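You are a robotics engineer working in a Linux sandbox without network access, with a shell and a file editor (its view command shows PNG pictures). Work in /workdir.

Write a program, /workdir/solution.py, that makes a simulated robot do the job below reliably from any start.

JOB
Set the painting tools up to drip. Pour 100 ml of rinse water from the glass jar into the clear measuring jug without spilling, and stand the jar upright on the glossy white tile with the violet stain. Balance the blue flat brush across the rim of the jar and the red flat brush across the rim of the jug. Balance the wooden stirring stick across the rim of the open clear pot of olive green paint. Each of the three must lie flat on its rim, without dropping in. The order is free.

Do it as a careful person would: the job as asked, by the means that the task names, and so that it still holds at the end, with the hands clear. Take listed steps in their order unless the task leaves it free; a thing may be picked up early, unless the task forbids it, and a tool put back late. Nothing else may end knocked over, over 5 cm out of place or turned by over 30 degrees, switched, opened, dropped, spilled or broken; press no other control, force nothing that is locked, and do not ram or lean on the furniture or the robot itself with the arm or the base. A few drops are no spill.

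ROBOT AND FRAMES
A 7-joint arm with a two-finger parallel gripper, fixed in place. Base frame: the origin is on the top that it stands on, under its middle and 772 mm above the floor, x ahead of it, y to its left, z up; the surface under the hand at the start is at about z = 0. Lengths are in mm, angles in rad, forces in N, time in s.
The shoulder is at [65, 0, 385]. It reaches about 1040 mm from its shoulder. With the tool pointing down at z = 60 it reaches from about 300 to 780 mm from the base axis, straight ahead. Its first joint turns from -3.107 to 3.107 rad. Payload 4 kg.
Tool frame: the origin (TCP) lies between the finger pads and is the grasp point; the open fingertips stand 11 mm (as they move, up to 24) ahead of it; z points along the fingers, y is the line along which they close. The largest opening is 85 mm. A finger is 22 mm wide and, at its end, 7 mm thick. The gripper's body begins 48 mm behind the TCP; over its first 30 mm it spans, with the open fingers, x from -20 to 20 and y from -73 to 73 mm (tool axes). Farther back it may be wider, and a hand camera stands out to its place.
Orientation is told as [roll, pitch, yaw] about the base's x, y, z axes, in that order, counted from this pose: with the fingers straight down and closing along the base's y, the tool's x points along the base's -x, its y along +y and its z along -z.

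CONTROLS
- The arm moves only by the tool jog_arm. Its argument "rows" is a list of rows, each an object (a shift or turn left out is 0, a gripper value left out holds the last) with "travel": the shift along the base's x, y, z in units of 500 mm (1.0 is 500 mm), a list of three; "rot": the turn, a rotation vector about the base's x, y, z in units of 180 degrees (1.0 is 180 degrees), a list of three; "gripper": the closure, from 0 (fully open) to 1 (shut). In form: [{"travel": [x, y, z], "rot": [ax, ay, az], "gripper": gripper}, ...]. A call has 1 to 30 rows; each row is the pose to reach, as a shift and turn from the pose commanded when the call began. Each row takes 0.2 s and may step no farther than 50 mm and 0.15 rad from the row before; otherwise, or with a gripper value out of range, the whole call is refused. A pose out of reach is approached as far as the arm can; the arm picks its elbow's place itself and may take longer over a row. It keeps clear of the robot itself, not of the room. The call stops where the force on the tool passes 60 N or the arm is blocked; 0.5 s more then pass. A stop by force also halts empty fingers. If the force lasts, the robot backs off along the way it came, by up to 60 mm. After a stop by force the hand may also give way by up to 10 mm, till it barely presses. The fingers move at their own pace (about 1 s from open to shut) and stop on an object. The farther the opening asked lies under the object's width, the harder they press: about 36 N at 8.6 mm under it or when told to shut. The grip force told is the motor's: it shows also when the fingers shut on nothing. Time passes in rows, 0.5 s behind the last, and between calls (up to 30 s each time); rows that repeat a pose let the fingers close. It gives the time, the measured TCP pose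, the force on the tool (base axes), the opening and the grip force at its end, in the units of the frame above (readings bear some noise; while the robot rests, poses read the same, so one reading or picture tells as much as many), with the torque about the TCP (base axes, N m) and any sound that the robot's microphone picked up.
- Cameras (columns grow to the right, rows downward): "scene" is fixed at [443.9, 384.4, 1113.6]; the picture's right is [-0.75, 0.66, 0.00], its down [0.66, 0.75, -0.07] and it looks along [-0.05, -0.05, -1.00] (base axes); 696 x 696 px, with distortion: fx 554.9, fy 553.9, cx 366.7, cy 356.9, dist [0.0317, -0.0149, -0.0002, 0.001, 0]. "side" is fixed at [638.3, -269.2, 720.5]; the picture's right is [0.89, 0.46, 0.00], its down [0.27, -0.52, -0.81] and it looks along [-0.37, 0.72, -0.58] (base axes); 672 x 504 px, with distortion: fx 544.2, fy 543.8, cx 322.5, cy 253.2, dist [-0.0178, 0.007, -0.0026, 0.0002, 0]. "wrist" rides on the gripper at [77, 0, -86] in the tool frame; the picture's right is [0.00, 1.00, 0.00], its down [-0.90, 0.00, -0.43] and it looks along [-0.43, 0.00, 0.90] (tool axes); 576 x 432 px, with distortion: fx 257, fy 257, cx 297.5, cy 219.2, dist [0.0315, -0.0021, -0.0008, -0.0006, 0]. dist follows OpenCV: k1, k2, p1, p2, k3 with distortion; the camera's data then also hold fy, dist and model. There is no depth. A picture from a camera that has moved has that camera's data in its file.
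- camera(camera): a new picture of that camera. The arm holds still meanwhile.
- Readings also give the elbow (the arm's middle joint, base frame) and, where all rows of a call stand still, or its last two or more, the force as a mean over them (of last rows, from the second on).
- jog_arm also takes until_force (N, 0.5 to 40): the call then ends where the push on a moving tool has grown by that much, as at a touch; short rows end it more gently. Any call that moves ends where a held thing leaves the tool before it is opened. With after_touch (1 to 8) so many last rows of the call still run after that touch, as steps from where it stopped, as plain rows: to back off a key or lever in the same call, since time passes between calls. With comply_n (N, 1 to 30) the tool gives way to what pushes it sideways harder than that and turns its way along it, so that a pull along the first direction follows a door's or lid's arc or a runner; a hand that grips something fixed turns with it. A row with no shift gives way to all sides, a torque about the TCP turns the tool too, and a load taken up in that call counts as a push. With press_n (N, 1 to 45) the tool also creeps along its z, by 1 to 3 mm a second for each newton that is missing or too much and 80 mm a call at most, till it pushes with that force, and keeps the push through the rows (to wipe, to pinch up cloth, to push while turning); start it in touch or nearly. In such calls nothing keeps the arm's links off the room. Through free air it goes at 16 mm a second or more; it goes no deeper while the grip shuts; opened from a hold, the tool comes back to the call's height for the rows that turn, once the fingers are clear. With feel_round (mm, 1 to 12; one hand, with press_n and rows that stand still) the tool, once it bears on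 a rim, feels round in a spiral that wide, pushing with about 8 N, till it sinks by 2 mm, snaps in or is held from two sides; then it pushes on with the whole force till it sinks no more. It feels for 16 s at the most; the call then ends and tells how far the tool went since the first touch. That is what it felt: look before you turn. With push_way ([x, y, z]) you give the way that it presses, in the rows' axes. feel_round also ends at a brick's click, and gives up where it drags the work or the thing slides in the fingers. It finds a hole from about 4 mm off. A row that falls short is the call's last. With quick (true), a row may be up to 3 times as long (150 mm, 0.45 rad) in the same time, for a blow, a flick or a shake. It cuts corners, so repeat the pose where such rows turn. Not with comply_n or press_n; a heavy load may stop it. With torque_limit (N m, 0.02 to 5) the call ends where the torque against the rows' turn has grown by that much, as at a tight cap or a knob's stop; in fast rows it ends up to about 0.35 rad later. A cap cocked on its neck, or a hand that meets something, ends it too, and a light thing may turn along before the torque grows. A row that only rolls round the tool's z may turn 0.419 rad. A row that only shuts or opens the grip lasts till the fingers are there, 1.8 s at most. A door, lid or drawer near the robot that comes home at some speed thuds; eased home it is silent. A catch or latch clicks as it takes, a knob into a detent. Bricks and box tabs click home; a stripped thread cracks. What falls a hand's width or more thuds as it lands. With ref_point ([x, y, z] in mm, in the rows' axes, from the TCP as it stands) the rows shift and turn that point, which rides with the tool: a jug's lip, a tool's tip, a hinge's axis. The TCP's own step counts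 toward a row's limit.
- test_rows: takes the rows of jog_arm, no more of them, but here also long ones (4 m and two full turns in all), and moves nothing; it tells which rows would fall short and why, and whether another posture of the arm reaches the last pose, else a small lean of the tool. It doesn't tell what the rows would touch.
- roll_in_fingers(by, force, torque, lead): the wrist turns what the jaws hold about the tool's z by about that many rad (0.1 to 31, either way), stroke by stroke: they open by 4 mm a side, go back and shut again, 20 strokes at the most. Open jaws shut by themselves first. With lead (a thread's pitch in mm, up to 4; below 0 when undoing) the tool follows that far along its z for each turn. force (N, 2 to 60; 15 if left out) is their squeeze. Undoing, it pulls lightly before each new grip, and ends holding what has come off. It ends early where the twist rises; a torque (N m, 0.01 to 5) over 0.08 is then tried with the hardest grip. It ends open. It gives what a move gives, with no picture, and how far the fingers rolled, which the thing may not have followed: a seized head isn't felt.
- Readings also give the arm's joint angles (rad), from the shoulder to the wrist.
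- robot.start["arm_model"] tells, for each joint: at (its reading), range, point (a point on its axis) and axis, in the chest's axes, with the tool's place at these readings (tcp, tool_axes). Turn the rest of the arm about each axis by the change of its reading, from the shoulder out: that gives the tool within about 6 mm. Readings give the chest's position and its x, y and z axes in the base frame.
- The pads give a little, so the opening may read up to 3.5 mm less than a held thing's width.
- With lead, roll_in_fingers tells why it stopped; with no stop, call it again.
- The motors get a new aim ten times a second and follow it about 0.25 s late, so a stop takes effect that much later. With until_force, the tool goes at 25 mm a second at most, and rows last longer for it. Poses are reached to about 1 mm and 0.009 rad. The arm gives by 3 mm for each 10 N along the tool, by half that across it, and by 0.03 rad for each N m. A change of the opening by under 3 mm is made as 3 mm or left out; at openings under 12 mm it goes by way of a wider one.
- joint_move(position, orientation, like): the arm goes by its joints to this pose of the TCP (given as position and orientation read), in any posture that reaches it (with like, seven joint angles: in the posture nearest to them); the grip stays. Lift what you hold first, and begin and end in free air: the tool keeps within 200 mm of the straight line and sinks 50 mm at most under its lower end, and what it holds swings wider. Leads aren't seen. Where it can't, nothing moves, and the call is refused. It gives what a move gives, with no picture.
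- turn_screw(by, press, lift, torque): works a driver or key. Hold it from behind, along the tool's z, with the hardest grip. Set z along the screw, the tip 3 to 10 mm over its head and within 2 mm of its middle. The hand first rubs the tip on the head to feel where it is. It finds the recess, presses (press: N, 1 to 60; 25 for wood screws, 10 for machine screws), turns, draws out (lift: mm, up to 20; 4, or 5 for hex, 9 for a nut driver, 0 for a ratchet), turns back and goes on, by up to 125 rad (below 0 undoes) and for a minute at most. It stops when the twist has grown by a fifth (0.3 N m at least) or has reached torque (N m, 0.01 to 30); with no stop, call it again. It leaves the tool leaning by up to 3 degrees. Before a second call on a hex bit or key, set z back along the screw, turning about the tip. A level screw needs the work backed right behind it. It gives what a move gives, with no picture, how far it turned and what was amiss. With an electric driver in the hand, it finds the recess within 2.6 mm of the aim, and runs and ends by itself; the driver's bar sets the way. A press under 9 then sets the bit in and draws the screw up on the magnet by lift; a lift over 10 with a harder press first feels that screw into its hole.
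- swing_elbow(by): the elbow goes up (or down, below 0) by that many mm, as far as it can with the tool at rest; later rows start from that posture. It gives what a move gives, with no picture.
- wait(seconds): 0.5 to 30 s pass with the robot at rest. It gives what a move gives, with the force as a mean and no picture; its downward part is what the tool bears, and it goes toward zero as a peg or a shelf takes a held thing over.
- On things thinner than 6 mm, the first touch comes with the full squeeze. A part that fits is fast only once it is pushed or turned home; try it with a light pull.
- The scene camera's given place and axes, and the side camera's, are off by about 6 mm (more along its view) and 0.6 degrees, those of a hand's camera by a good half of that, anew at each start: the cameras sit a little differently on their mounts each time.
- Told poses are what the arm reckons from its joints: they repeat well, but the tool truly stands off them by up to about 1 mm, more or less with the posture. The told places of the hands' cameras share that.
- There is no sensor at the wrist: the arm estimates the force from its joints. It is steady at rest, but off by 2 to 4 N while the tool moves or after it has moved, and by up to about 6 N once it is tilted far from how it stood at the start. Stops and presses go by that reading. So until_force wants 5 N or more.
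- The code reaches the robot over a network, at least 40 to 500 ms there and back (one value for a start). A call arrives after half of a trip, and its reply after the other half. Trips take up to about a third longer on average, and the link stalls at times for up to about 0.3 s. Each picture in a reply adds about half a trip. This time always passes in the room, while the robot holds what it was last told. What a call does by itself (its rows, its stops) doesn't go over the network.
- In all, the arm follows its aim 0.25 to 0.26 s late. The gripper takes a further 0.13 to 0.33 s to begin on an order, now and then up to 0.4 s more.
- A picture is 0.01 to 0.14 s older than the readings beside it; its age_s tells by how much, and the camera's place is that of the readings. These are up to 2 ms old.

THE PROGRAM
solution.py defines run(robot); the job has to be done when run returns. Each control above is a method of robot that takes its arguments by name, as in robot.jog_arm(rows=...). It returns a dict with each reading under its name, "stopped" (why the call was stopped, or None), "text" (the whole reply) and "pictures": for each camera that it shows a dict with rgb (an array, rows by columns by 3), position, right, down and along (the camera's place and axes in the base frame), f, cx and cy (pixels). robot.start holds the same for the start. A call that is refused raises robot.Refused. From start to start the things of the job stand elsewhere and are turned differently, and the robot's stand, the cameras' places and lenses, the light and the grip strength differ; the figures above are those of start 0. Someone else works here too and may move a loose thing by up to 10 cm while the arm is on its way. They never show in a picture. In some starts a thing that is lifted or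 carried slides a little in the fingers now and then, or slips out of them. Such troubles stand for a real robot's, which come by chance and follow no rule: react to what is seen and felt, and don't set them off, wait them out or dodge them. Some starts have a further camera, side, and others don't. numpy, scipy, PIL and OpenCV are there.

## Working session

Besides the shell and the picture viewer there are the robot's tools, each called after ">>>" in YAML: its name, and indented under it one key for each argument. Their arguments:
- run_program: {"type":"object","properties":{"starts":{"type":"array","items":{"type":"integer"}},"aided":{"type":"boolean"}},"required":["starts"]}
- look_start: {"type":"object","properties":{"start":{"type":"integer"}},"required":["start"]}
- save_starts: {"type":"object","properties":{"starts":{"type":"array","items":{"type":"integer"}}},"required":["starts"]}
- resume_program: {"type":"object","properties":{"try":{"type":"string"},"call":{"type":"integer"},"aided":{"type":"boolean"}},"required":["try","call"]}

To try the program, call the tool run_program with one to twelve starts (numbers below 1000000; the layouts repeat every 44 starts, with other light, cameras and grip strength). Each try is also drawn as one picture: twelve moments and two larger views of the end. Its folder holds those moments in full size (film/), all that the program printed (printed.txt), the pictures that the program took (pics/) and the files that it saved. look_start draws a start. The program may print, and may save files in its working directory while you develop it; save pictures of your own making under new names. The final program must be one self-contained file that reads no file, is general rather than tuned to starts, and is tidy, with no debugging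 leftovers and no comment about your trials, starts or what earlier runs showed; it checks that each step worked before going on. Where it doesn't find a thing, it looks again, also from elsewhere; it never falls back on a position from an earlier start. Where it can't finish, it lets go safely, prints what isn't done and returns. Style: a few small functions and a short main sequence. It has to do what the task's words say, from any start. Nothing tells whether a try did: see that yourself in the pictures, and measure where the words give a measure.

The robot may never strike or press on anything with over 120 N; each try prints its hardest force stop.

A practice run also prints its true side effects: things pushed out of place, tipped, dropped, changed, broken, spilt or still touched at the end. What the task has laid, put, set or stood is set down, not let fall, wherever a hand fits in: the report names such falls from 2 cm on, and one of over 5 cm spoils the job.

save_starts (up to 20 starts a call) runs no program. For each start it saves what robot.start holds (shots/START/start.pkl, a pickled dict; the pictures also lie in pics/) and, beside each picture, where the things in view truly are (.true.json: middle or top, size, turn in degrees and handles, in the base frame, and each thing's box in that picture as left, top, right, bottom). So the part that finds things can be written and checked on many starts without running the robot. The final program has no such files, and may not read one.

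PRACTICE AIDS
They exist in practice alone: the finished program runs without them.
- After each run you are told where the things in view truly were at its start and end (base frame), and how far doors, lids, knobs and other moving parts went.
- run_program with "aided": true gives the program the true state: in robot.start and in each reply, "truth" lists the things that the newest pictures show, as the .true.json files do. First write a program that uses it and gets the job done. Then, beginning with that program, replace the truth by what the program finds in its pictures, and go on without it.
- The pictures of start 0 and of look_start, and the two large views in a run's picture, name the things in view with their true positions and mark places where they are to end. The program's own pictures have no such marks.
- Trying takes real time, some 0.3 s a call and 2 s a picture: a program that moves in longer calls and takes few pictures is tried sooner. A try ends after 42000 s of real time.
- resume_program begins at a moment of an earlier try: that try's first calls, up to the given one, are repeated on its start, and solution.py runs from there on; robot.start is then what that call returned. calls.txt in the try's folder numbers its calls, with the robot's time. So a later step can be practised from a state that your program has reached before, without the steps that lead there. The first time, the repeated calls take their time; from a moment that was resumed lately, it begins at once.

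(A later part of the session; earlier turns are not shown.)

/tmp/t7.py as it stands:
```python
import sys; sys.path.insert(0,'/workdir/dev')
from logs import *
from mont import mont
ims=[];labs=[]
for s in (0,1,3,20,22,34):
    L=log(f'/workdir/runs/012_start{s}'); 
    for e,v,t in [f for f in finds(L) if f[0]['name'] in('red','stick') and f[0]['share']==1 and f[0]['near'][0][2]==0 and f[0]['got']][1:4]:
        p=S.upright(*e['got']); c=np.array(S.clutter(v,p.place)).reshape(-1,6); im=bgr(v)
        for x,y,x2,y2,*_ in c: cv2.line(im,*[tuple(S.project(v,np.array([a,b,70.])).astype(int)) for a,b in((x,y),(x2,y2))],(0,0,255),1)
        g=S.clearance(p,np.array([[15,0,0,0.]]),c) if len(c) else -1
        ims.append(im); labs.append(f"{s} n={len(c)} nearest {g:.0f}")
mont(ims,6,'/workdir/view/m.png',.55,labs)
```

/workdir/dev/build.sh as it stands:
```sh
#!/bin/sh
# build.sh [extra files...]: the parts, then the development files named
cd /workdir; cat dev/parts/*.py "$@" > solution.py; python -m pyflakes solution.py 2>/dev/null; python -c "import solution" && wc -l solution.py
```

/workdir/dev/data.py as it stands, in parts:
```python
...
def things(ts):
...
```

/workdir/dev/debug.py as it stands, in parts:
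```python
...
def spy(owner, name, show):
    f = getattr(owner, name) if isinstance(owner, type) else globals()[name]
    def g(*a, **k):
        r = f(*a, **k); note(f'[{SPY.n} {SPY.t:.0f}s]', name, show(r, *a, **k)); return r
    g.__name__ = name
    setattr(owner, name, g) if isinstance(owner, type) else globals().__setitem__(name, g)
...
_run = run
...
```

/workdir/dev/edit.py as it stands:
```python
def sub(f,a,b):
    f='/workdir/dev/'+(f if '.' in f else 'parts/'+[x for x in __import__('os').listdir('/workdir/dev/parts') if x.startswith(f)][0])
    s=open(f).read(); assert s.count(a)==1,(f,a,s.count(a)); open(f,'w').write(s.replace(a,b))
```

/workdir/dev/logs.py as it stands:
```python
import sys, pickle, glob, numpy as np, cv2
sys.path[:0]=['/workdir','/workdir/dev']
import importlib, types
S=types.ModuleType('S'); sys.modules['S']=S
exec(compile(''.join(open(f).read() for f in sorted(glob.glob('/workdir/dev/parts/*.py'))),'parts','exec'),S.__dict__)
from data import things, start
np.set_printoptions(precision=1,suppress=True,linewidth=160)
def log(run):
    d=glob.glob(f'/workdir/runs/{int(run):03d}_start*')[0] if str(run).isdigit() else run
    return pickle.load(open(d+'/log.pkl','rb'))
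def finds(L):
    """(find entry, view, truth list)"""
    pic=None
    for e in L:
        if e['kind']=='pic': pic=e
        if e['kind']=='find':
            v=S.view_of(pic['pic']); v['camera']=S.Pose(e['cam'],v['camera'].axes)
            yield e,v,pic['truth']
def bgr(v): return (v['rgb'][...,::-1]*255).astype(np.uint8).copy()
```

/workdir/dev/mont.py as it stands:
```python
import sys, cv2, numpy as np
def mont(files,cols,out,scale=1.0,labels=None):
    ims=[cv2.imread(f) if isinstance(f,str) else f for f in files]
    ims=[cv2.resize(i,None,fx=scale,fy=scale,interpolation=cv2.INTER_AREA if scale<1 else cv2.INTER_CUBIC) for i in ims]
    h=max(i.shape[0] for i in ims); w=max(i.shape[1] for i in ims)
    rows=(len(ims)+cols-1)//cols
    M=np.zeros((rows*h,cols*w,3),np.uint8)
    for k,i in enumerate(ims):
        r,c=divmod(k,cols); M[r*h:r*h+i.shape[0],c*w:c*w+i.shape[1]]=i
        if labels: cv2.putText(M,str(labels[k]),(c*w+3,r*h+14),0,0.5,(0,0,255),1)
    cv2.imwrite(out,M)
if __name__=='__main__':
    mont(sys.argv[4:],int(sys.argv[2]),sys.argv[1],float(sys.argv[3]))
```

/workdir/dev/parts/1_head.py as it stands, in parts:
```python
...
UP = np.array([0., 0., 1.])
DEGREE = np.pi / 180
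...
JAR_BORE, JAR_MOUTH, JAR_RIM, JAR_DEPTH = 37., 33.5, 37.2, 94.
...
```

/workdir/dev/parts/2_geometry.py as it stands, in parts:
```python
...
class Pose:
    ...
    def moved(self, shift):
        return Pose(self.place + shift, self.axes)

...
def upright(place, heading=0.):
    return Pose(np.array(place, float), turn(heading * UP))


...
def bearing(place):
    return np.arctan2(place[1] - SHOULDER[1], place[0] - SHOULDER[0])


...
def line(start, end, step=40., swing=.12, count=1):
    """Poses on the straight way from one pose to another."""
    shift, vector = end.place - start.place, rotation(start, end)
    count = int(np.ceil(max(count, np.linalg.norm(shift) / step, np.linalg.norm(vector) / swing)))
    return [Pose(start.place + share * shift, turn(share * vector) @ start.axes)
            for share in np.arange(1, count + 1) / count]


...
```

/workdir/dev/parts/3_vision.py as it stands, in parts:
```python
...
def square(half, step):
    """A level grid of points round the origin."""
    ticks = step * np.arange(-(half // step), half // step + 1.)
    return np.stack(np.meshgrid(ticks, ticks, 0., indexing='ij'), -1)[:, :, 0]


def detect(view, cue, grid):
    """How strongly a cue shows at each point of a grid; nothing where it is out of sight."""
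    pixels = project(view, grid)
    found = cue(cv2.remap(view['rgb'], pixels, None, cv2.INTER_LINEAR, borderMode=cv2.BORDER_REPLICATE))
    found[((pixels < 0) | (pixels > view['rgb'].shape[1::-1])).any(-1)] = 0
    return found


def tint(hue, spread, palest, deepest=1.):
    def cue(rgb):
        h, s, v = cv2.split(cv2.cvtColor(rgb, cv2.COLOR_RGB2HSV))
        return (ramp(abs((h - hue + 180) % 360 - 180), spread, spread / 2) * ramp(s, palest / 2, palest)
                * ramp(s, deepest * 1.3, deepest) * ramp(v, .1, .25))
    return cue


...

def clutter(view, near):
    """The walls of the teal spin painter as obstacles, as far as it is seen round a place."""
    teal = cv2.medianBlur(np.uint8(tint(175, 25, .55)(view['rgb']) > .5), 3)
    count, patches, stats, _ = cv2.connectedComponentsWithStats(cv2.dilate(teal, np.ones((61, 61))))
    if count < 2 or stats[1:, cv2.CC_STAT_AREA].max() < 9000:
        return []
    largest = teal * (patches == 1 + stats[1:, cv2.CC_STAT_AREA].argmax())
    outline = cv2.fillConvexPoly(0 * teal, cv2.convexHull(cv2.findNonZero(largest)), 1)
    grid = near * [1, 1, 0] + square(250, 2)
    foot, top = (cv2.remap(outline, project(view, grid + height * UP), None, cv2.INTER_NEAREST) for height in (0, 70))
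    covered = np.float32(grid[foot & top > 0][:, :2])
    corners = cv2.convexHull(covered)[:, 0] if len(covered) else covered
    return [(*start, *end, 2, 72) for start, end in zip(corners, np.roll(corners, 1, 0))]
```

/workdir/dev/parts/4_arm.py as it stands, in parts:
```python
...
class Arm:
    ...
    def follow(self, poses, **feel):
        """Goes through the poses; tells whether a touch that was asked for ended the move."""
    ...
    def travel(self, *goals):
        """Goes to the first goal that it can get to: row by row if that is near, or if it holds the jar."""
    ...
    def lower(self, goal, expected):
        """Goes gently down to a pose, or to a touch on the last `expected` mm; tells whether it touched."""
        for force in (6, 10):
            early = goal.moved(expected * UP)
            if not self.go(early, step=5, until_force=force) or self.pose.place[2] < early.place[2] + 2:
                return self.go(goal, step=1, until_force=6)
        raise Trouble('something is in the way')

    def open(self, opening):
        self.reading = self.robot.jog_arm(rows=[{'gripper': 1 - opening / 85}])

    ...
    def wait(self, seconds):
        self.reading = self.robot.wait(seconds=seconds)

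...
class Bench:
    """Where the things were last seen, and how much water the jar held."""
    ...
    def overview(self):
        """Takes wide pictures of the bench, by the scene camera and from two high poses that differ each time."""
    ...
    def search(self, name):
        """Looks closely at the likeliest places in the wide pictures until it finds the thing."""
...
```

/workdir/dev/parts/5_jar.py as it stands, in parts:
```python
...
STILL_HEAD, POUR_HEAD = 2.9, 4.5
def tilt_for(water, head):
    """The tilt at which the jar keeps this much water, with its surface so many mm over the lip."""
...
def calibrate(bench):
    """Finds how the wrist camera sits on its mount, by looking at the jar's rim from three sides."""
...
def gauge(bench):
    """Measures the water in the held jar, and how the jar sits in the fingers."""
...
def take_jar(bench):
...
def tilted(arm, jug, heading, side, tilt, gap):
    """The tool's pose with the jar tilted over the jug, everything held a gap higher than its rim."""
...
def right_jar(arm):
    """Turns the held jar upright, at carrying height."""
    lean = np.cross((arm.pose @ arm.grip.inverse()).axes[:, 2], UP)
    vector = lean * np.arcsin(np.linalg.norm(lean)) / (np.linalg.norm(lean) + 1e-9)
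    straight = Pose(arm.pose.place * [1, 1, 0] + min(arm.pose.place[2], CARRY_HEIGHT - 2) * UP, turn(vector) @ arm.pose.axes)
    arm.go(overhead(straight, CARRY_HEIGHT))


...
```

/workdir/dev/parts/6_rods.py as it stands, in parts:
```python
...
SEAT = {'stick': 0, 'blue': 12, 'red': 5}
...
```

View /workdir/view/m.png

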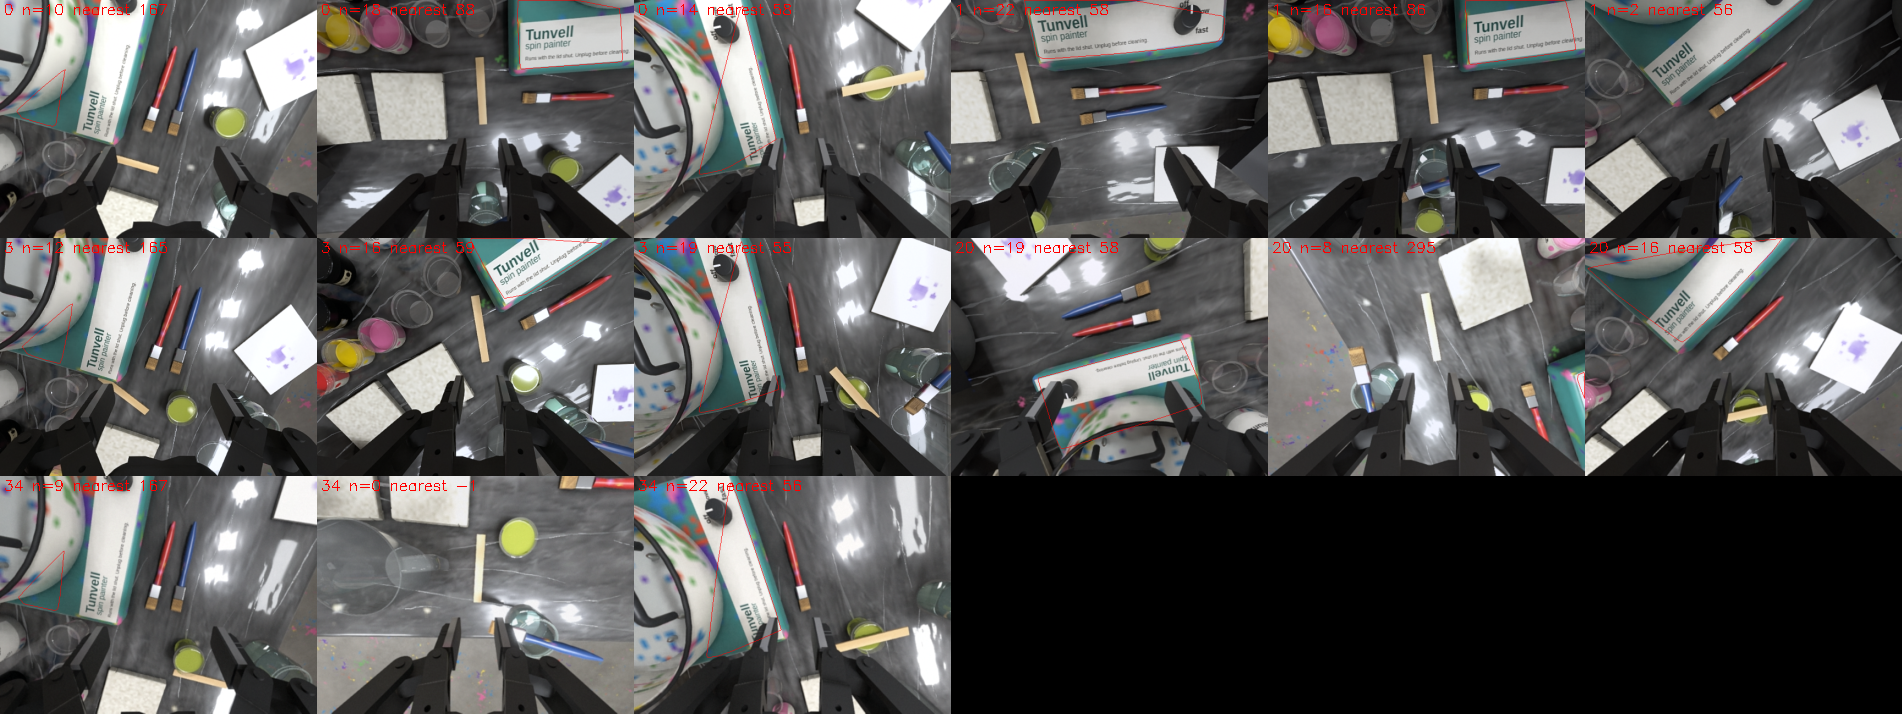

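```bash
cd /workdir && python - <<'EOF'
s=open('dev/parts/3_vision.py').read()
a=s.index('def clutter')
s=s[:a]+'''def clutter(view, near):
    """Obstacles for the teal spin painter, as far as it is seen round a place."""
    grid = near * [1, 1, 0] + 25 * UP + square(150, 3)
    teal = cv2.medianBlur(np.uint8(detect(view, tint(175, 30, .4), grid) > .5), 3)
    return [(x, y, x, y, 2, 72) for x, y, _ in grid[::2, ::2][teal[::2, ::2] > 0]]

'''
open('dev/parts/3_vision.py','w').write(s)
s=open('/tmp/t7.py').read().replace("(0,0,255),1)","(0,0,255),2)").replace("[a,b,70.]","[a,b,25.]").replace("in('red','stick')","in('red','stick','jar')").replace("[1:4]","[-5:]").replace("(0,1,3,20,22,34)","(0,1,3,20,34)").replace("ims,6,","ims,5,").replace(",.55,",",.6,");open('/tmp/t7.py','w').write(s)
EOF
python /tmp/t7.py
```

```text
(no output)
```

View /workdir/view/m.png

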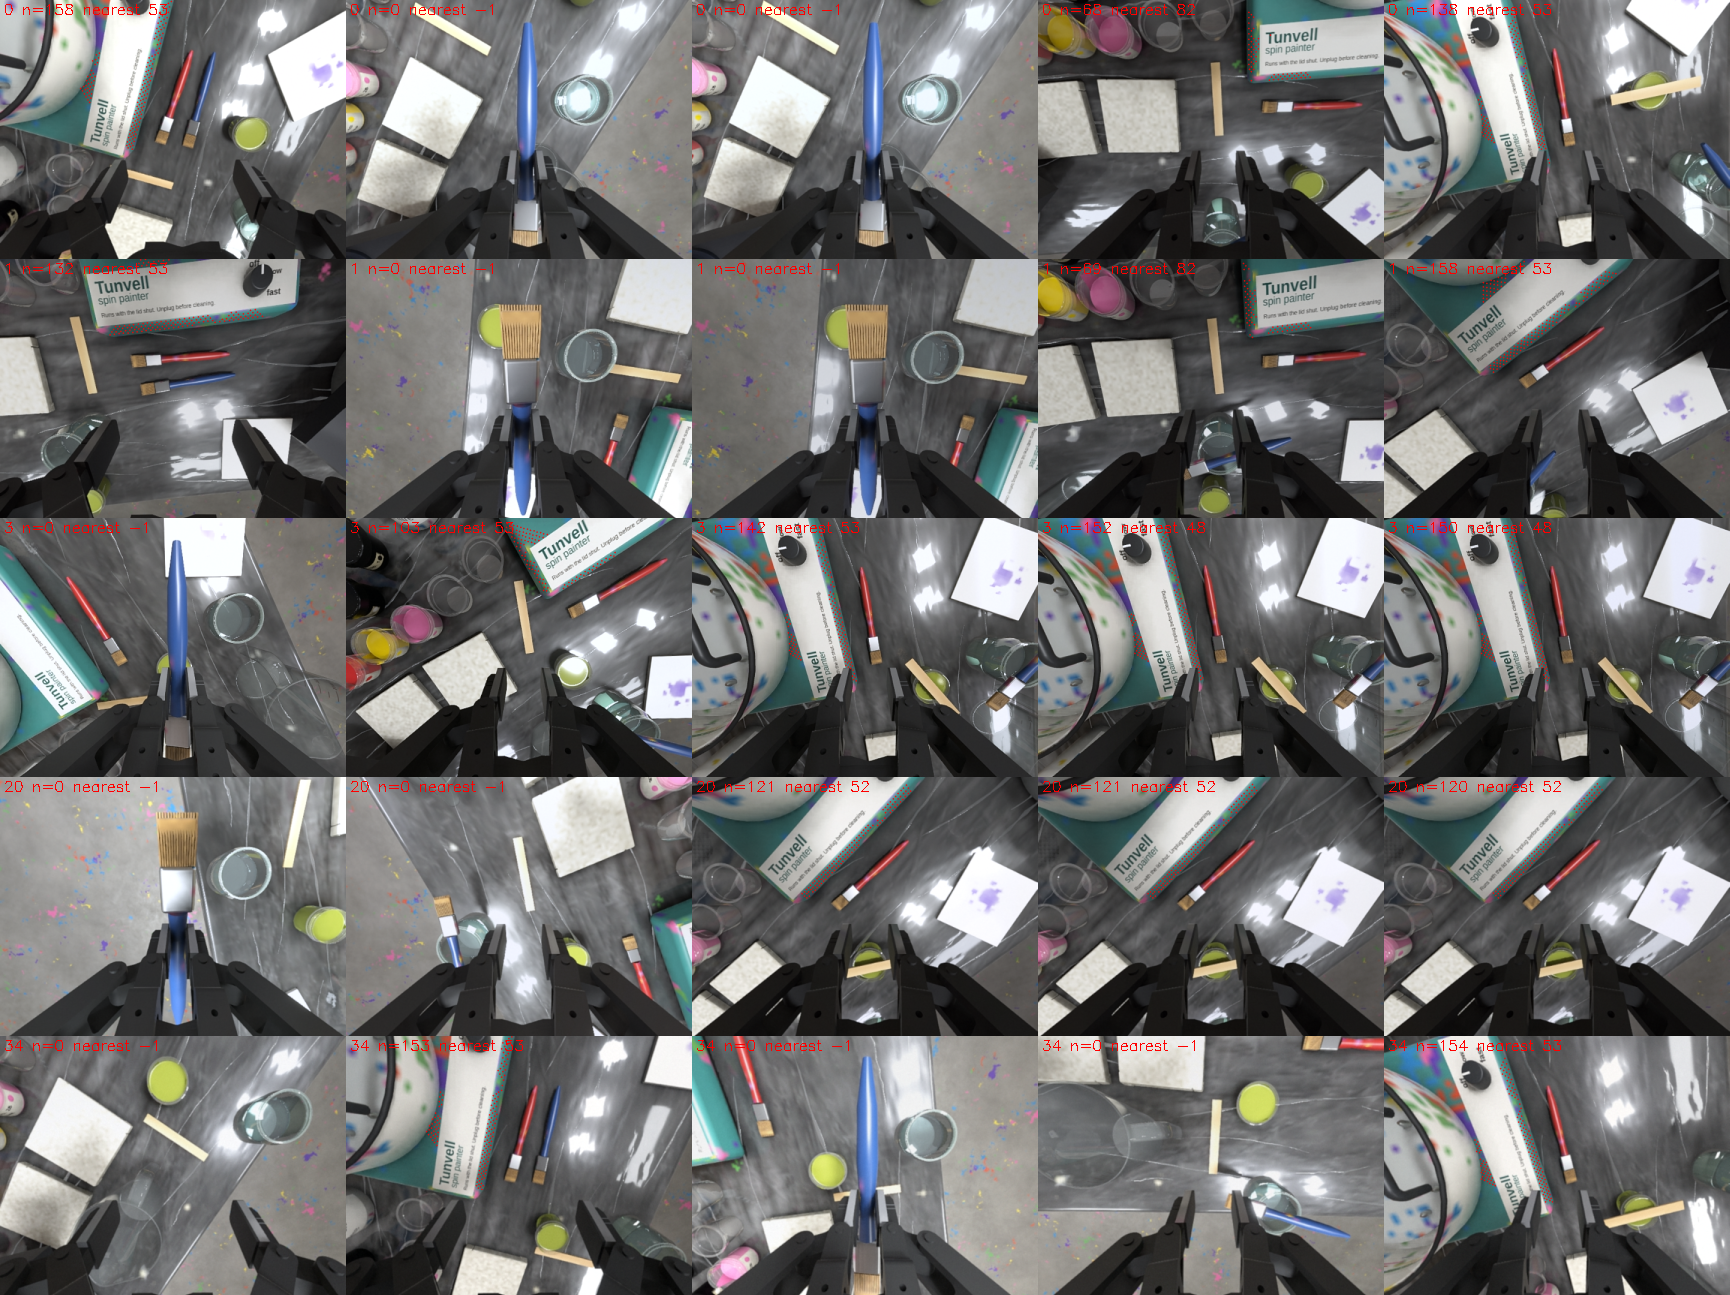

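```bash
cd /workdir && python - <<'EOF'
import sys; sys.path.insert(0,'dev')
from edit import sub
sub('4',"self.things[name], self.clutter[name] = pose, clutter(self.view, pose.place)","self.things[name], self.clutter[name] = pose, clutter(self.view, pose.place) if name in SEAT else []")
sub('6',"SEAT = {'stick': 0, 'blue': 12, 'red': 5}\n\n\n","")
sub('1',"JAR_BORE, JAR_MOUTH","SEAT = {'stick': 0, 'blue': 12, 'red': 5}  # the place on each rod that is to lie over the middle of its vessel\nJAR_BORE, JAR_MOUTH")
EOF
cat > dev/trial_spill.py <<'EOF'
def trial(robot):
    if abs(robot.start['position'][0] - 59.4) > .5 or abs(robot.start['position'][1] - 455.7) > .5: return _run(robot)
    bench = Bench(robot); arm = bench.arm
    arm.open(85); bench.overview(); bench.search('jar'); calibrate(bench); bench.search('jug'); bench.search('pot')
    take_jar(bench); gauge(bench)
    spot = upright([480, 250, 0]); heading = bearing(spot.place)
    for amount in (100,):
        start = tilt_for(bench.water, STILL_HEAD) - 10 * DEGREE; end = tilt_for(bench.water - amount, POUR_HEAD)
        tilts = [*np.arange(end, start, -2.5 * DEGREE)[::-1], *[end] * 3, *end - np.arange(1, 6) * 7 * DEGREE]
        way = [tilted(arm, spot, heading, 0., t, 8) for t in tilts]
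        arm.travel(way[-1]); arm.follow(line(way[-1], way[0], 20, .07)); arm.wait(1); arm.follow(way[1:])
        right_jar(arm); gauge(bench); gauge(bench)
    arm.travel(arm.taken_at.moved(30 * UP)); arm.lower(arm.taken_at.moved(-14 * UP), 18); gauge(bench); gauge(bench); arm.open(85)
EOF
cat >> dev/debug.py <<'EOF'
def _tilted(r, bench, amount):
    return f'amount {amount:.1f} water {bench.water:.1f} end {np.degrees(tilt_for(bench.water - amount, np.interp(amount, [0, 50], [STILL_HEAD, POUR_HEAD]))):.1f}'
spy(None, 'pour_once', _tilted)
EOF
dev/build.sh dev/debug.py dev/trial_spill.py
```

```text
990 solution.py
```

>>> run_program:
  starts: [0,1,3,7,20,22,33,34]
  aided: true

```text
start 0: the program ran to its end; ended at 165 s after 64 calls; force stops 0; side effects: spilled 95 ml or g; stir stick lies in olive pot, not on its rim; rinse jar is still touched; something was spilt; picture: runs/013_start0/film.png
truly, at the start (base frame, mm): rinse jar middle [416.0, 339.0, 50.0], turned -91.0 degrees; measuring jug middle [324.0, 213.0, 73.0], turned -36.0 degrees; mixing tile middle [659.0, 570.0, 4.0], turned 91.0 degrees; flat brush middle [429.0, 622.0, 8.0], turned -132.0 degrees; stirring stick middle [233.0, 530.0, 2.0], turned 135.0 degrees; pot of olive paint middle [485.0, 526.0, 27.0], turned -134.0 degrees; flat brush middle [385.0, 651.0, 8.0], turned -137.0 degrees; pouring medium pump middle [-14.0, 690.0, 200.0], slid to -0.0 (shut 0.0, open 13.0); pot of pink paint middle [28.0, 495.0, 27.0], turned 37.0 degrees; pot lid middle [-88.0, 513.0, 50.0], turned 45.0 degrees; pot of yellow paint middle [-35.0, 438.0, 27.0], turned 37.0 degrees; mixing cup middle [85.0, 559.0, 27.0], turned 45.0 degrees; canvas middle [138.0, 399.0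, 9.0], turned 42.0 degrees; pot lid middle [-85.0, 601.0, 50.0], turned 55.0 degrees; pot of white paint middle [-88.0, 513.0, 27.0], turned 45.0 degrees; pot of red paint middle [-88.0, 371.0, 27.0], turned 37.0 degrees
truly, at the end (base frame, mm): rinse jar middle [463.0, 240.0, 227.0], turned 166.0 degrees; measuring jug middle [324.0, 213.0, 73.0], turned -36.0 degrees; mixing tile middle [659.0, 570.0, 4.0], turned 91.0 degrees; flat brush middle [429.0, 622.0, 8.0], turned -132.0 degrees; stirring stick middle [233.0, 530.0, 2.0], turned 135.0 degrees; pot of olive paint middle [485.0, 526.0, 27.0], turned -134.0 degrees; flat brush middle [385.0, 651.0, 8.0], turned -137.0 degrees; canvas middle [138.0, 399.0, 9.0], turned 42.0 degrees
truly, parts that move: pouring medium pump slides from 0 (shut) to 13 (open) mm: -0 at the start, -0 to -0 on the way, -0 at the end; speed dial turns from 0 (shut) to 120 (open) degrees: 0 at the start, 0 to 0 on the way, 0 at the end
[64] Traceback (most recent call last):
  File "solution.py", line 971, in run
    try: (globals().get('trial') or _run)(SPY)
         ~~~~~~~~~~~~~~~~~~~~~~~~~~~~~~~~^^^^^
  File "solution.py", line 989, in trial
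    right_jar(arm); gauge(bench); gauge(bench)
    ~~~~~~~~~^^^^^
  File "solution.py", line 745, in right_jar
    arm.go(overhead(straight, CARRY_HEIGHT))
    ~~~~~~^^^^^^^^^^^^^^^^^^^^^^^^^^^^^^^^^^
  File "solution.py", line 426, in go
    return pose is not self.pose and self.follow(line(self.pose, pose, step), **feel)
                                     ~~~~~~~~~~~^^^^^^^^^^^^^^^^^^^^^^^^^^^^^^^^^^^^^
  File "solution.py", line 421, in follow
    raise Trouble(stopped or 'a pose is out of reach')
<run_path>.Trouble: a pose is out of reach

[64] real 442 s, cpu 28 s

start 1: the program ran to its end; ended at 747 s after 497 calls; force stops 0; side effects: none; picture: runs/013_start1/film.png
truly, at the start (base frame, mm): rinse jar middle [406.0, 470.0, 50.0], turned -85.0 degrees; measuring jug middle [562.0, 804.0, 73.0], turned 86.0 degrees; mixing tile middle [95.0, 286.0, 4.0], turned -140.0 degrees; flat brush middle [314.0, 262.0, 8.0], turned 48.0 degrees; stirring stick middle [509.0, 354.0, 2.0], turned -45.0 degrees; pot of olive paint middle [322.0, 591.0, 27.0], turned 133.0 degrees; flat brush middle [357.0, 233.0, 8.0], turned 43.0 degrees; speed dial middle [339.0, 85.0, 81.0], turned to 0.0 degrees (shut 0.0, open 120.0)
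truly, at the end (base frame, mm): rinse jar middle [97.0, 286.0, 58.0], turned -131.0 degrees; measuring jug middle [553.0, 804.0, 73.0], turned 95.0 degrees; mixing tile middle [95.0, 286.0, 4.0], turned -140.0 degrees; flat brush middle [314.0, 263.0, 8.0], turned 48.0 degrees; stirring stick middle [323.0, 594.0, 56.0], turned 15.0 degrees; pot of olive paint middle [322.0, 591.0, 27.0], turned 133.0 degrees; flat brush middle [559.0, 796.0, 152.0], turned -135.0 degrees; canvas middle [732.0, 612.0, 9.0], turned -133.0 degrees; canvas middle [604.0, 484.0, 9.0], turned -138.0 degrees
truly, parts that move: speed dial turns from 0 (shut) to 120 (open) degrees: 0 at the start, 0 to 0 on the way, 0 at the end; heat switch turns from 8 (shut) to -8 (open) degrees: 8 at the start, 8 to 8 on the way, 8 at the end; pouring medium pump slides from 0 (shut) to 13 (open) mm: -0 at the start, -0 to -0 on the way, -0 at the end; spin painter lid turns from 0 (shut) to 98 (open) degrees: -0 at the start, -0 to -0 on the way, -0 at the end; spin platter turns from 0 (shut) to 360 (open) degrees: -0 at the start, -0 to -0 on the way, -0 at the end
[129] poured 96 ml
[244] balance: the jar does not stay in its place
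[306] balance: the jar does not stay in its place
[368] balance: the jar does not stay in its place
[497] not done: the blue brush across the jar
[497] real 1667 s, cpu 83 s

start 3: the program ran to its end; ended at 929 s after 641 calls; force stops 0; side effects: none; picture: runs/013_start3/film.png
truly, at the start (base frame, mm): rinse jar middle [460.0, 403.0, 50.0], turned 45.0 degrees; measuring jug middle [362.0, 295.0, 73.0], turned 49.0 degrees; mixing tile middle [600.0, 484.0, 4.0], turned 16.0 degrees; flat brush middle [429.0, 622.0, 8.0], turned -132.0 degrees; stirring stick middle [223.0, 552.0, 2.0], turned -67.0 degrees; pot of olive paint middle [341.0, 474.0, 27.0], turned -81.0 degrees; flat brush middle [385.0, 651.0, 8.0], turned -137.0 degrees; pouring medium pump middle [-14.0, 690.0, 200.0], slid to -0.0 (shut 0.0, open 13.0); pot lid middle [-88.0, 513.0, 50.0], turned 45.0 degrees; pot of pink paint middle [28.0, 495.0, 27.0], turned 37.0 degrees; pot of yellow paint middle [-35.0, 438.0, 27.0], turned 37.0 degrees; mixing cup middle [85.0, 559.0, 27.0], turned 45.0 degrees; pot lid middle [-85.0, 601.0, 50.0], turned 55.0 degrees; pot of white paint middle [-88.0, 513.0, 27.0], turned 45.0 degrees; canvas middle [138.0, 399.0, 9.0], turned 42.0 degrees; pot of red paint middle [-88.0, 371.0, 27.0], turned 37.0 degrees
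truly, at the end (base frame, mm): rinse jar middle [597.0, 486.0, 58.0], turned 146.0 degrees; measuring jug middle [362.0, 295.0, 73.0], turned 49.0 degrees; mixing tile middle [600.0, 484.0, 4.0], turned 16.0 degrees; flat brush middle [601.0, 502.0, 115.0], turned -135.0 degrees; stirring stick middle [340.0, 473.0, 56.0], turned -90.0 degrees; pot of olive paint middle [341.0, 474.0, 27.0], turned -81.0 degrees; flat brush middle [351.0, 290.0, 151.0], turned -89.0 degrees; canvas middle [138.0, 399.0, 9.0], turned 42.0 degrees
truly, parts that move: pouring medium pump slides from 0 (shut) to 13 (open) mm: -0 at the start, -0 to -0 on the way, -0 at the end; speed dial turns from 0 (shut) to 120 (open) degrees: 0 at the start, 0 to 0 on the way, 0 at the end; spin painter lid turns from 0 (shut) to 98 (open) degrees: -0 at the start, -0 to -0 on the way, -0 at the end; spin platter turns from 0 (shut) to 360 (open) degrees: -0 at the start, -0 to -0 on the way, -0 at the end; heat switch turns from 8 (shut) to -8 (open) degrees: 8 at the start, 8 to 8 on the way, 8 at the end
[157] poured 98 ml
[419] stand_jar: the jar is not found
[500] stand_jar: the jar is not found
[588] stand_jar: the arm finds no way there
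[615] balance: there is no free way to the blue
[619] balance: there is no free way to the blue
[622] balance: there is no free way to the blue
[641] not done: the jar on the tile, the blue brush across the jar
[641] real 2544 s, cpu 140 s

start 7: the program ran to its end; ended at 736 s after 414 calls; force stops 0; side effects: none; picture: runs/013_start7/film.png
truly, at the start (base frame, mm): rinse jar middle [416.0, 602.0, 50.0], turned 151.0 degrees; measuring jug middle [622.0, 680.0, 73.0], turned 30.0 degrees; mixing tile middle [146.0, 323.0, 4.0], turned -154.0 degrees; flat brush middle [314.0, 191.0, 8.0], turned 48.0 degrees; stirring stick middle [509.0, 283.0, 2.0], turned -45.0 degrees; pot of olive paint middle [375.0, 453.0, 27.0], turned -35.0 degrees; flat brush middle [357.0, 162.0, 8.0], turned 43.0 degrees
truly, at the end (base frame, mm): rinse jar middle [143.0, 323.0, 58.0], turned -118.0 degrees; measuring jug middle [622.0, 680.0, 73.0], turned 30.0 degrees; mixing tile middle [146.0, 323.0, 4.0], turned -154.0 degrees; flat brush middle [126.0, 323.0, 115.0], turned 45.0 degrees; stirring stick middle [376.0, 453.0, 56.0], turned -45.0 degrees; pot of olive paint middle [375.0, 453.0, 27.0], turned -35.0 degrees; flat brush middle [615.0, 680.0, 152.0], turned -149.0 degrees; canvas middle [732.0, 541.0, 9.0], turned -133.0 degrees; canvas middle [605.0, 414.0, 9.0], turned -138.0 degrees; pot of red paint middle [831.0, 442.0, 27.0], turned -143.0 degrees; pot of yellow paint middle [778.0, 375.0, 27.0], turned -143.0 degrees; pot of pink paint middle [714.0, 318.0, 27.0], turned -143.0 degrees
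truly, parts that move: speed dial turns from 0 (shut) to 120 (open) degrees: 0 at the start, 0 to 0 on the way, 0 at the end; spin painter lid turns from 0 (shut) to 98 (open) degrees: -0 at the start, -0 to -0 on the way, -0 at the end; pouring medium pump slides from 0 (shut) to 13 (open) mm: -0 at the start, -0 to -0 on the way, -0 at the end; spin platter turns from 0 (shut) to 360 (open) degrees: -0 at the start, -0 to -0 on the way, -0 at the end; drying cabinet door turns from 0 (shut) to 115 (open) degrees: 0 at the start, 0 to 0 on the way, 0 at the end
[160] pour: too little water has run out
[179] poured 94 ml
[414] done
[414] real 1876 s, cpu 100 s

start 20: the program ran to its end; ended at 1192 s after 522 calls; force stops 0; side effects: none; picture: runs/013_start20/film.png
truly, at the start (base frame, mm): rinse jar middle [671.0, 199.0, 50.0], turned -159.0 degrees; measuring jug middle [969.0, 121.0, 73.0], turned -172.0 degrees; mixing tile middle [281.0, 119.0, 4.0], turned 21.0 degrees; flat brush middle [407.0, -37.0, 8.0], turned 3.0 degrees; stirring stick middle [732.0, 56.0, 2.0], turned 165.0 degrees; pot of olive paint middle [541.0, 40.0, 27.0], turned -179.0 degrees; flat brush middle [417.0, -88.0, 8.0], turned -2.0 degrees
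truly, at the end (base frame, mm): rinse jar middle [281.0, 110.0, 58.0], turned 83.0 degrees; measuring jug middle [993.0, 136.0, 73.0], turned -168.0 degrees; mixing tile middle [281.0, 119.0, 4.0], turned 21.0 degrees; flat brush middle [285.0, 100.0, 115.0], turned 74.0 degrees; stirring stick middle [540.0, 39.0, 56.0], turned 150.0 degrees; pot of olive paint middle [541.0, 40.0, 27.0], turned -179.0 degrees; flat brush middle [470.0, -89.0, 8.0], turned -2.0 degrees; speed dial middle [300.0, -180.0, 81.0], turned to 0.0 degrees (shut 0.0, open 120.0); canvas middle [770.0, -85.0, 9.0], turned 177.0 degrees; mixing cup middle [610.0, -250.0, 27.0], turned 180.0 degrees
truly, parts that move: speed dial turns from 0 (shut) to 120 (open) degrees: 0 at the start, 0 to 0 on the way, 0 at the end; spin painter lid turns from 0 (shut) to 98 (open) degrees: -0 at the start, -0 to -0 on the way, -0 at the end; spin platter turns from 0 (shut) to 360 (open) degrees: -0 at the start, -0 to -0 on the way, -0 at the end; pouring medium pump slides from 0 (shut) to 13 (open) mm: -0 at the start, -0 to -0 on the way, -0 at the end; heat switch turns from 8 (shut) to -8 (open) degrees: 8 at the start, 8 to 8 on the way, 8 at the end; drying cabinet door turns from 0 (shut) to 115 (open) degrees: 0 at the start, 0 to 0 on the way, 0 at the end; heat dial turns from 0 (shut) to 150 (open) degrees: 0 at the start, 0 to 0 on the way, 0 at the end
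[92] pour: stopped in row 3: the arm was blocked; the commanded pose is now the measured one
[109] pour: stopped in row 3: the arm was blocked; the commanded pose is now the measured one
[122] pour: stopped in row 3: the arm was blocked; the commanded pose is now the measured one
[276] balance: there is no free way to the red
[280] balance: there is no free way to the red
[283] balance: there is no free way to the red
[348] stand_jar: the jar is not found
[417] stand_jar: there is no free way to the jar
[421] stand_jar: there is no free way to the jar
[478] balance: the blue is not found
[507] balance: there is no free way to the blue
[511] balance: there is no free way to the blue
[522] not done: 100 ml in the jug, the red brush across the jug, the jar on the tile, the blue brush across the jar
[522] real 1866 s, cpu 90 s

start 22: the program ran to its end; ended at 539 s after 369 calls; force stops 0; side effects: none; picture: runs/013_start22/film.png
truly, at the start (base frame, mm): rinse jar middle [615.0, 464.0, 50.0], turned -151.0 degrees; measuring jug middle [419.0, 283.0, 73.0], turned -146.0 degrees; mixing tile middle [815.0, 642.0, 4.0], turned 114.0 degrees; flat brush middle [499.0, 622.0, 8.0], turned -132.0 degrees; stirring stick middle [304.0, 530.0, 2.0], turned 135.0 degrees; pot of olive paint middle [410.0, 491.0, 27.0], turned 139.0 degrees; flat brush middle [456.0, 651.0, 8.0], turned -137.0 degrees
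truly, at the end (base frame, mm): rinse jar middle [620.0, 463.0, 50.0], turned -142.0 degrees; measuring jug middle [419.0, 283.0, 73.0], turned -146.0 degrees; mixing tile middle [815.0, 642.0, 4.0], turned 114.0 degrees; flat brush middle [628.0, 473.0, 107.0], turned -135.0 degrees; stirring stick middle [409.0, 491.0, 56.0], turned 135.0 degrees; pot of olive paint middle [410.0, 491.0, 27.0], turned 139.0 degrees; flat brush middle [433.0, 296.0, 151.0], turned -105.0 degrees; canvas middle [209.0, 399.0, 9.0], turned 42.0 degrees; canvas middle [81.0, 272.0, 9.0], turned 47.0 degrees
truly, parts that move: speed dial turns from 0 (shut) to 120 (open) degrees: 0 at the start, 0 to 0 on the way, 0 at the end; pouring medium pump slides from 0 (shut) to 13 (open) mm: -0 at the start, -0 to -0 on the way, -0 at the end; spin painter lid turns from 0 (shut) to 98 (open) degrees: -0 at the start, -0 to -0 on the way, -0 at the end; spin platter turns from 0 (shut) to 360 (open) degrees: -0 at the start, -0 to -0 on the way, -0 at the end; heat switch turns from 8 (shut) to -8 (open) degrees: 8 at the start, 8 to 8 on the way, 8 at the end
[188] poured 96 ml
[196] stand_jar: stopped in row 8: the arm was blocked; the commanded pose is now the measured one
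[206] stand_jar: stopped in row 8: the arm was blocked; the commanded pose is now the measured one
[216] stand_jar: stopped in row 8: the arm was blocked; the commanded pose is now the measured one
[369] not done: the jar on the tile
[369] real 2296 s, cpu 119 s

start 33: the program ran to its end; ended at 1592 s after 1423 calls; force stops 0; side effects: none; picture: runs/013_start33/film.png
truly, at the start (base frame, mm): rinse jar middle [489.0, 399.0, 50.0], turned -49.0 degrees; measuring jug middle [395.0, 293.0, 73.0], turned -39.0 degrees; mixing tile middle [649.0, 587.0, 4.0], turned -45.0 degrees; flat brush middle [429.0, 622.0, 8.0], turned -132.0 degrees; stirring stick middle [233.0, 530.0, 2.0], turned 135.0 degrees; pot of olive paint middle [449.0, 493.0, 27.0], turned -131.0 degrees; flat brush middle [385.0, 651.0, 8.0], turned -137.0 degrees; pouring medium pump middle [-14.0, 690.0, 200.0], slid to -0.0 (shut 0.0, open 13.0); canvas middle [138.0, 399.0, 9.0], turned 42.0 degrees; mixing cup middle [85.0, 559.0, 27.0], turned 45.0 degrees; pot of pink paint middle [28.0, 495.0, 27.0], turned 37.0 degrees; mixing cup middle [134.0, 629.0, 27.0], turned 45.0 degrees; pot of yellow paint middle [-35.0, 438.0, 27.0], turned 37.0 degrees
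truly, at the end (base frame, mm): rinse jar middle [649.0, 591.0, 58.0], turned 42.0 degrees; measuring jug middle [395.0, 293.0, 73.0], turned -39.0 degrees; mixing tile middle [649.0, 587.0, 4.0], turned -45.0 degrees; flat brush middle [655.0, 600.0, 115.0], turned -120.0 degrees; stirring stick middle [450.0, 494.0, 56.0], turned 135.0 degrees; pot of olive paint middle [449.0, 493.0, 27.0], turned -131.0 degrees; flat brush middle [388.0, 306.0, 151.0], turned -135.0 degrees; canvas middle [138.0, 399.0, 9.0], turned 42.0 degrees; canvas middle [11.0, 272.0, 9.0], turned 47.0 degrees; mixing cup middle [85.0, 559.0, 27.0], turned 45.0 degrees
truly, parts that move: pouring medium pump slides from 0 (shut) to 13 (open) mm: -0 at the start, -0 to -0 on the way, -0 at the end; speed dial turns from 0 (shut) to 120 (open) degrees: 0 at the start, 0 to 0 on the way, 0 at the end; spin painter lid turns from 0 (shut) to 98 (open) degrees: -0 at the start, -0 to -0 on the way, -0 at the end; spin platter turns from 0 (shut) to 360 (open) degrees: -0 at the start, -0 to -0 on the way, -0 at the end; heat switch turns from 8 (shut) to -8 (open) degrees: 8 at the start, 8 to 8 on the way, 8 at the end
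[259] pour: the jug is not found
[363] pour: the jug is not found
[421] pour: the jug is not found
[776] balance: the jar is not found
[1043] balance: the jar is not found
[1247] stand_jar: the jar is not found
[1324] stand_jar: the jar is not found
[1397] stand_jar: the jar is not found
[1423] not done: 100 ml in the jug, the jar on the tile
[1423] real 3849 s, cpu 325 s

start 34: the program ran to its end; ended at 733 s after 496 calls; force stops 0; side effects: none; picture: runs/013_start34/film.png
truly, at the start (base frame, mm): rinse jar middle [552.0, 342.0, 50.0], turned 107.0 degrees; measuring jug middle [294.0, 248.0, 73.0], turned 53.0 degrees; mixing tile middle [810.0, 626.0, 4.0], turned 140.0 degrees; flat brush middle [499.0, 622.0, 8.0], turned -132.0 degrees; stirring stick middle [395.0, 350.0, 2.0], turned -47.0 degrees; pot of olive paint middle [403.0, 444.0, 27.0], turned -83.0 degrees; flat brush middle [456.0, 651.0, 8.0], turned -137.0 degrees; pouring medium pump middle [57.0, 690.0, 200.0], slid to -0.0 (shut 0.0, open 13.0); pot lid middle [-18.0, 513.0, 50.0], turned 45.0 degrees; pot of pink paint middle [-173.0, 342.0, 83.0], turned -7.0 degrees
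truly, at the end (base frame, mm): rinse jar middle [554.0, 346.0, 50.0], turned 96.0 degrees; measuring jug middle [294.0, 248.0, 73.0], turned 53.0 degrees; mixing tile middle [811.0, 626.0, 4.0], turned 140.0 degrees; flat brush middle [565.0, 354.0, 107.0], turned -150.0 degrees; stirring stick middle [403.0, 444.0, 56.0], turned -30.0 degrees; pot of olive paint middle [403.0, 444.0, 27.0], turned -83.0 degrees; flat brush middle [282.0, 239.0, 151.0], turned -45.0 degrees; canvas middle [209.0, 400.0, 9.0], turned 42.0 degrees; canvas middle [81.0, 272.0, 9.0], turned 47.0 degrees
truly, parts that move: pouring medium pump slides from 0 (shut) to 13 (open) mm: -0 at the start, -0 to -0 on the way, -0 at the end; speed dial turns from 0 (shut) to 120 (open) degrees: 0 at the start, 0 to 0 on the way, 0 at the end; spin painter lid turns from 0 (shut) to 98 (open) degrees: -0 at the start, -0 to -0 on the way, -0 at the end; spin platter turns from 0 (shut) to 360 (open) degrees: -0 at the start, -0 to -0 on the way, -0 at the end; heat switch turns from 8 (shut) to -8 (open) degrees: 8 at the start, 8 to 8 on the way, 8 at the end
[169] pour: too little water has run out
[242] pour: too little water has run out
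[303] poured 95 ml
[311] stand_jar: stopped in row 9: the arm was blocked; the commanded pose is now the measured one
[321] stand_jar: stopped in row 9: the arm was blocked; the commanded pose is now the measured one
[331] stand_jar: stopped in row 9: the arm was blocked; the commanded pose is now the measured one
[496] not done: the jar on the tile
[496] real 2564 s, cpu 171 s
```

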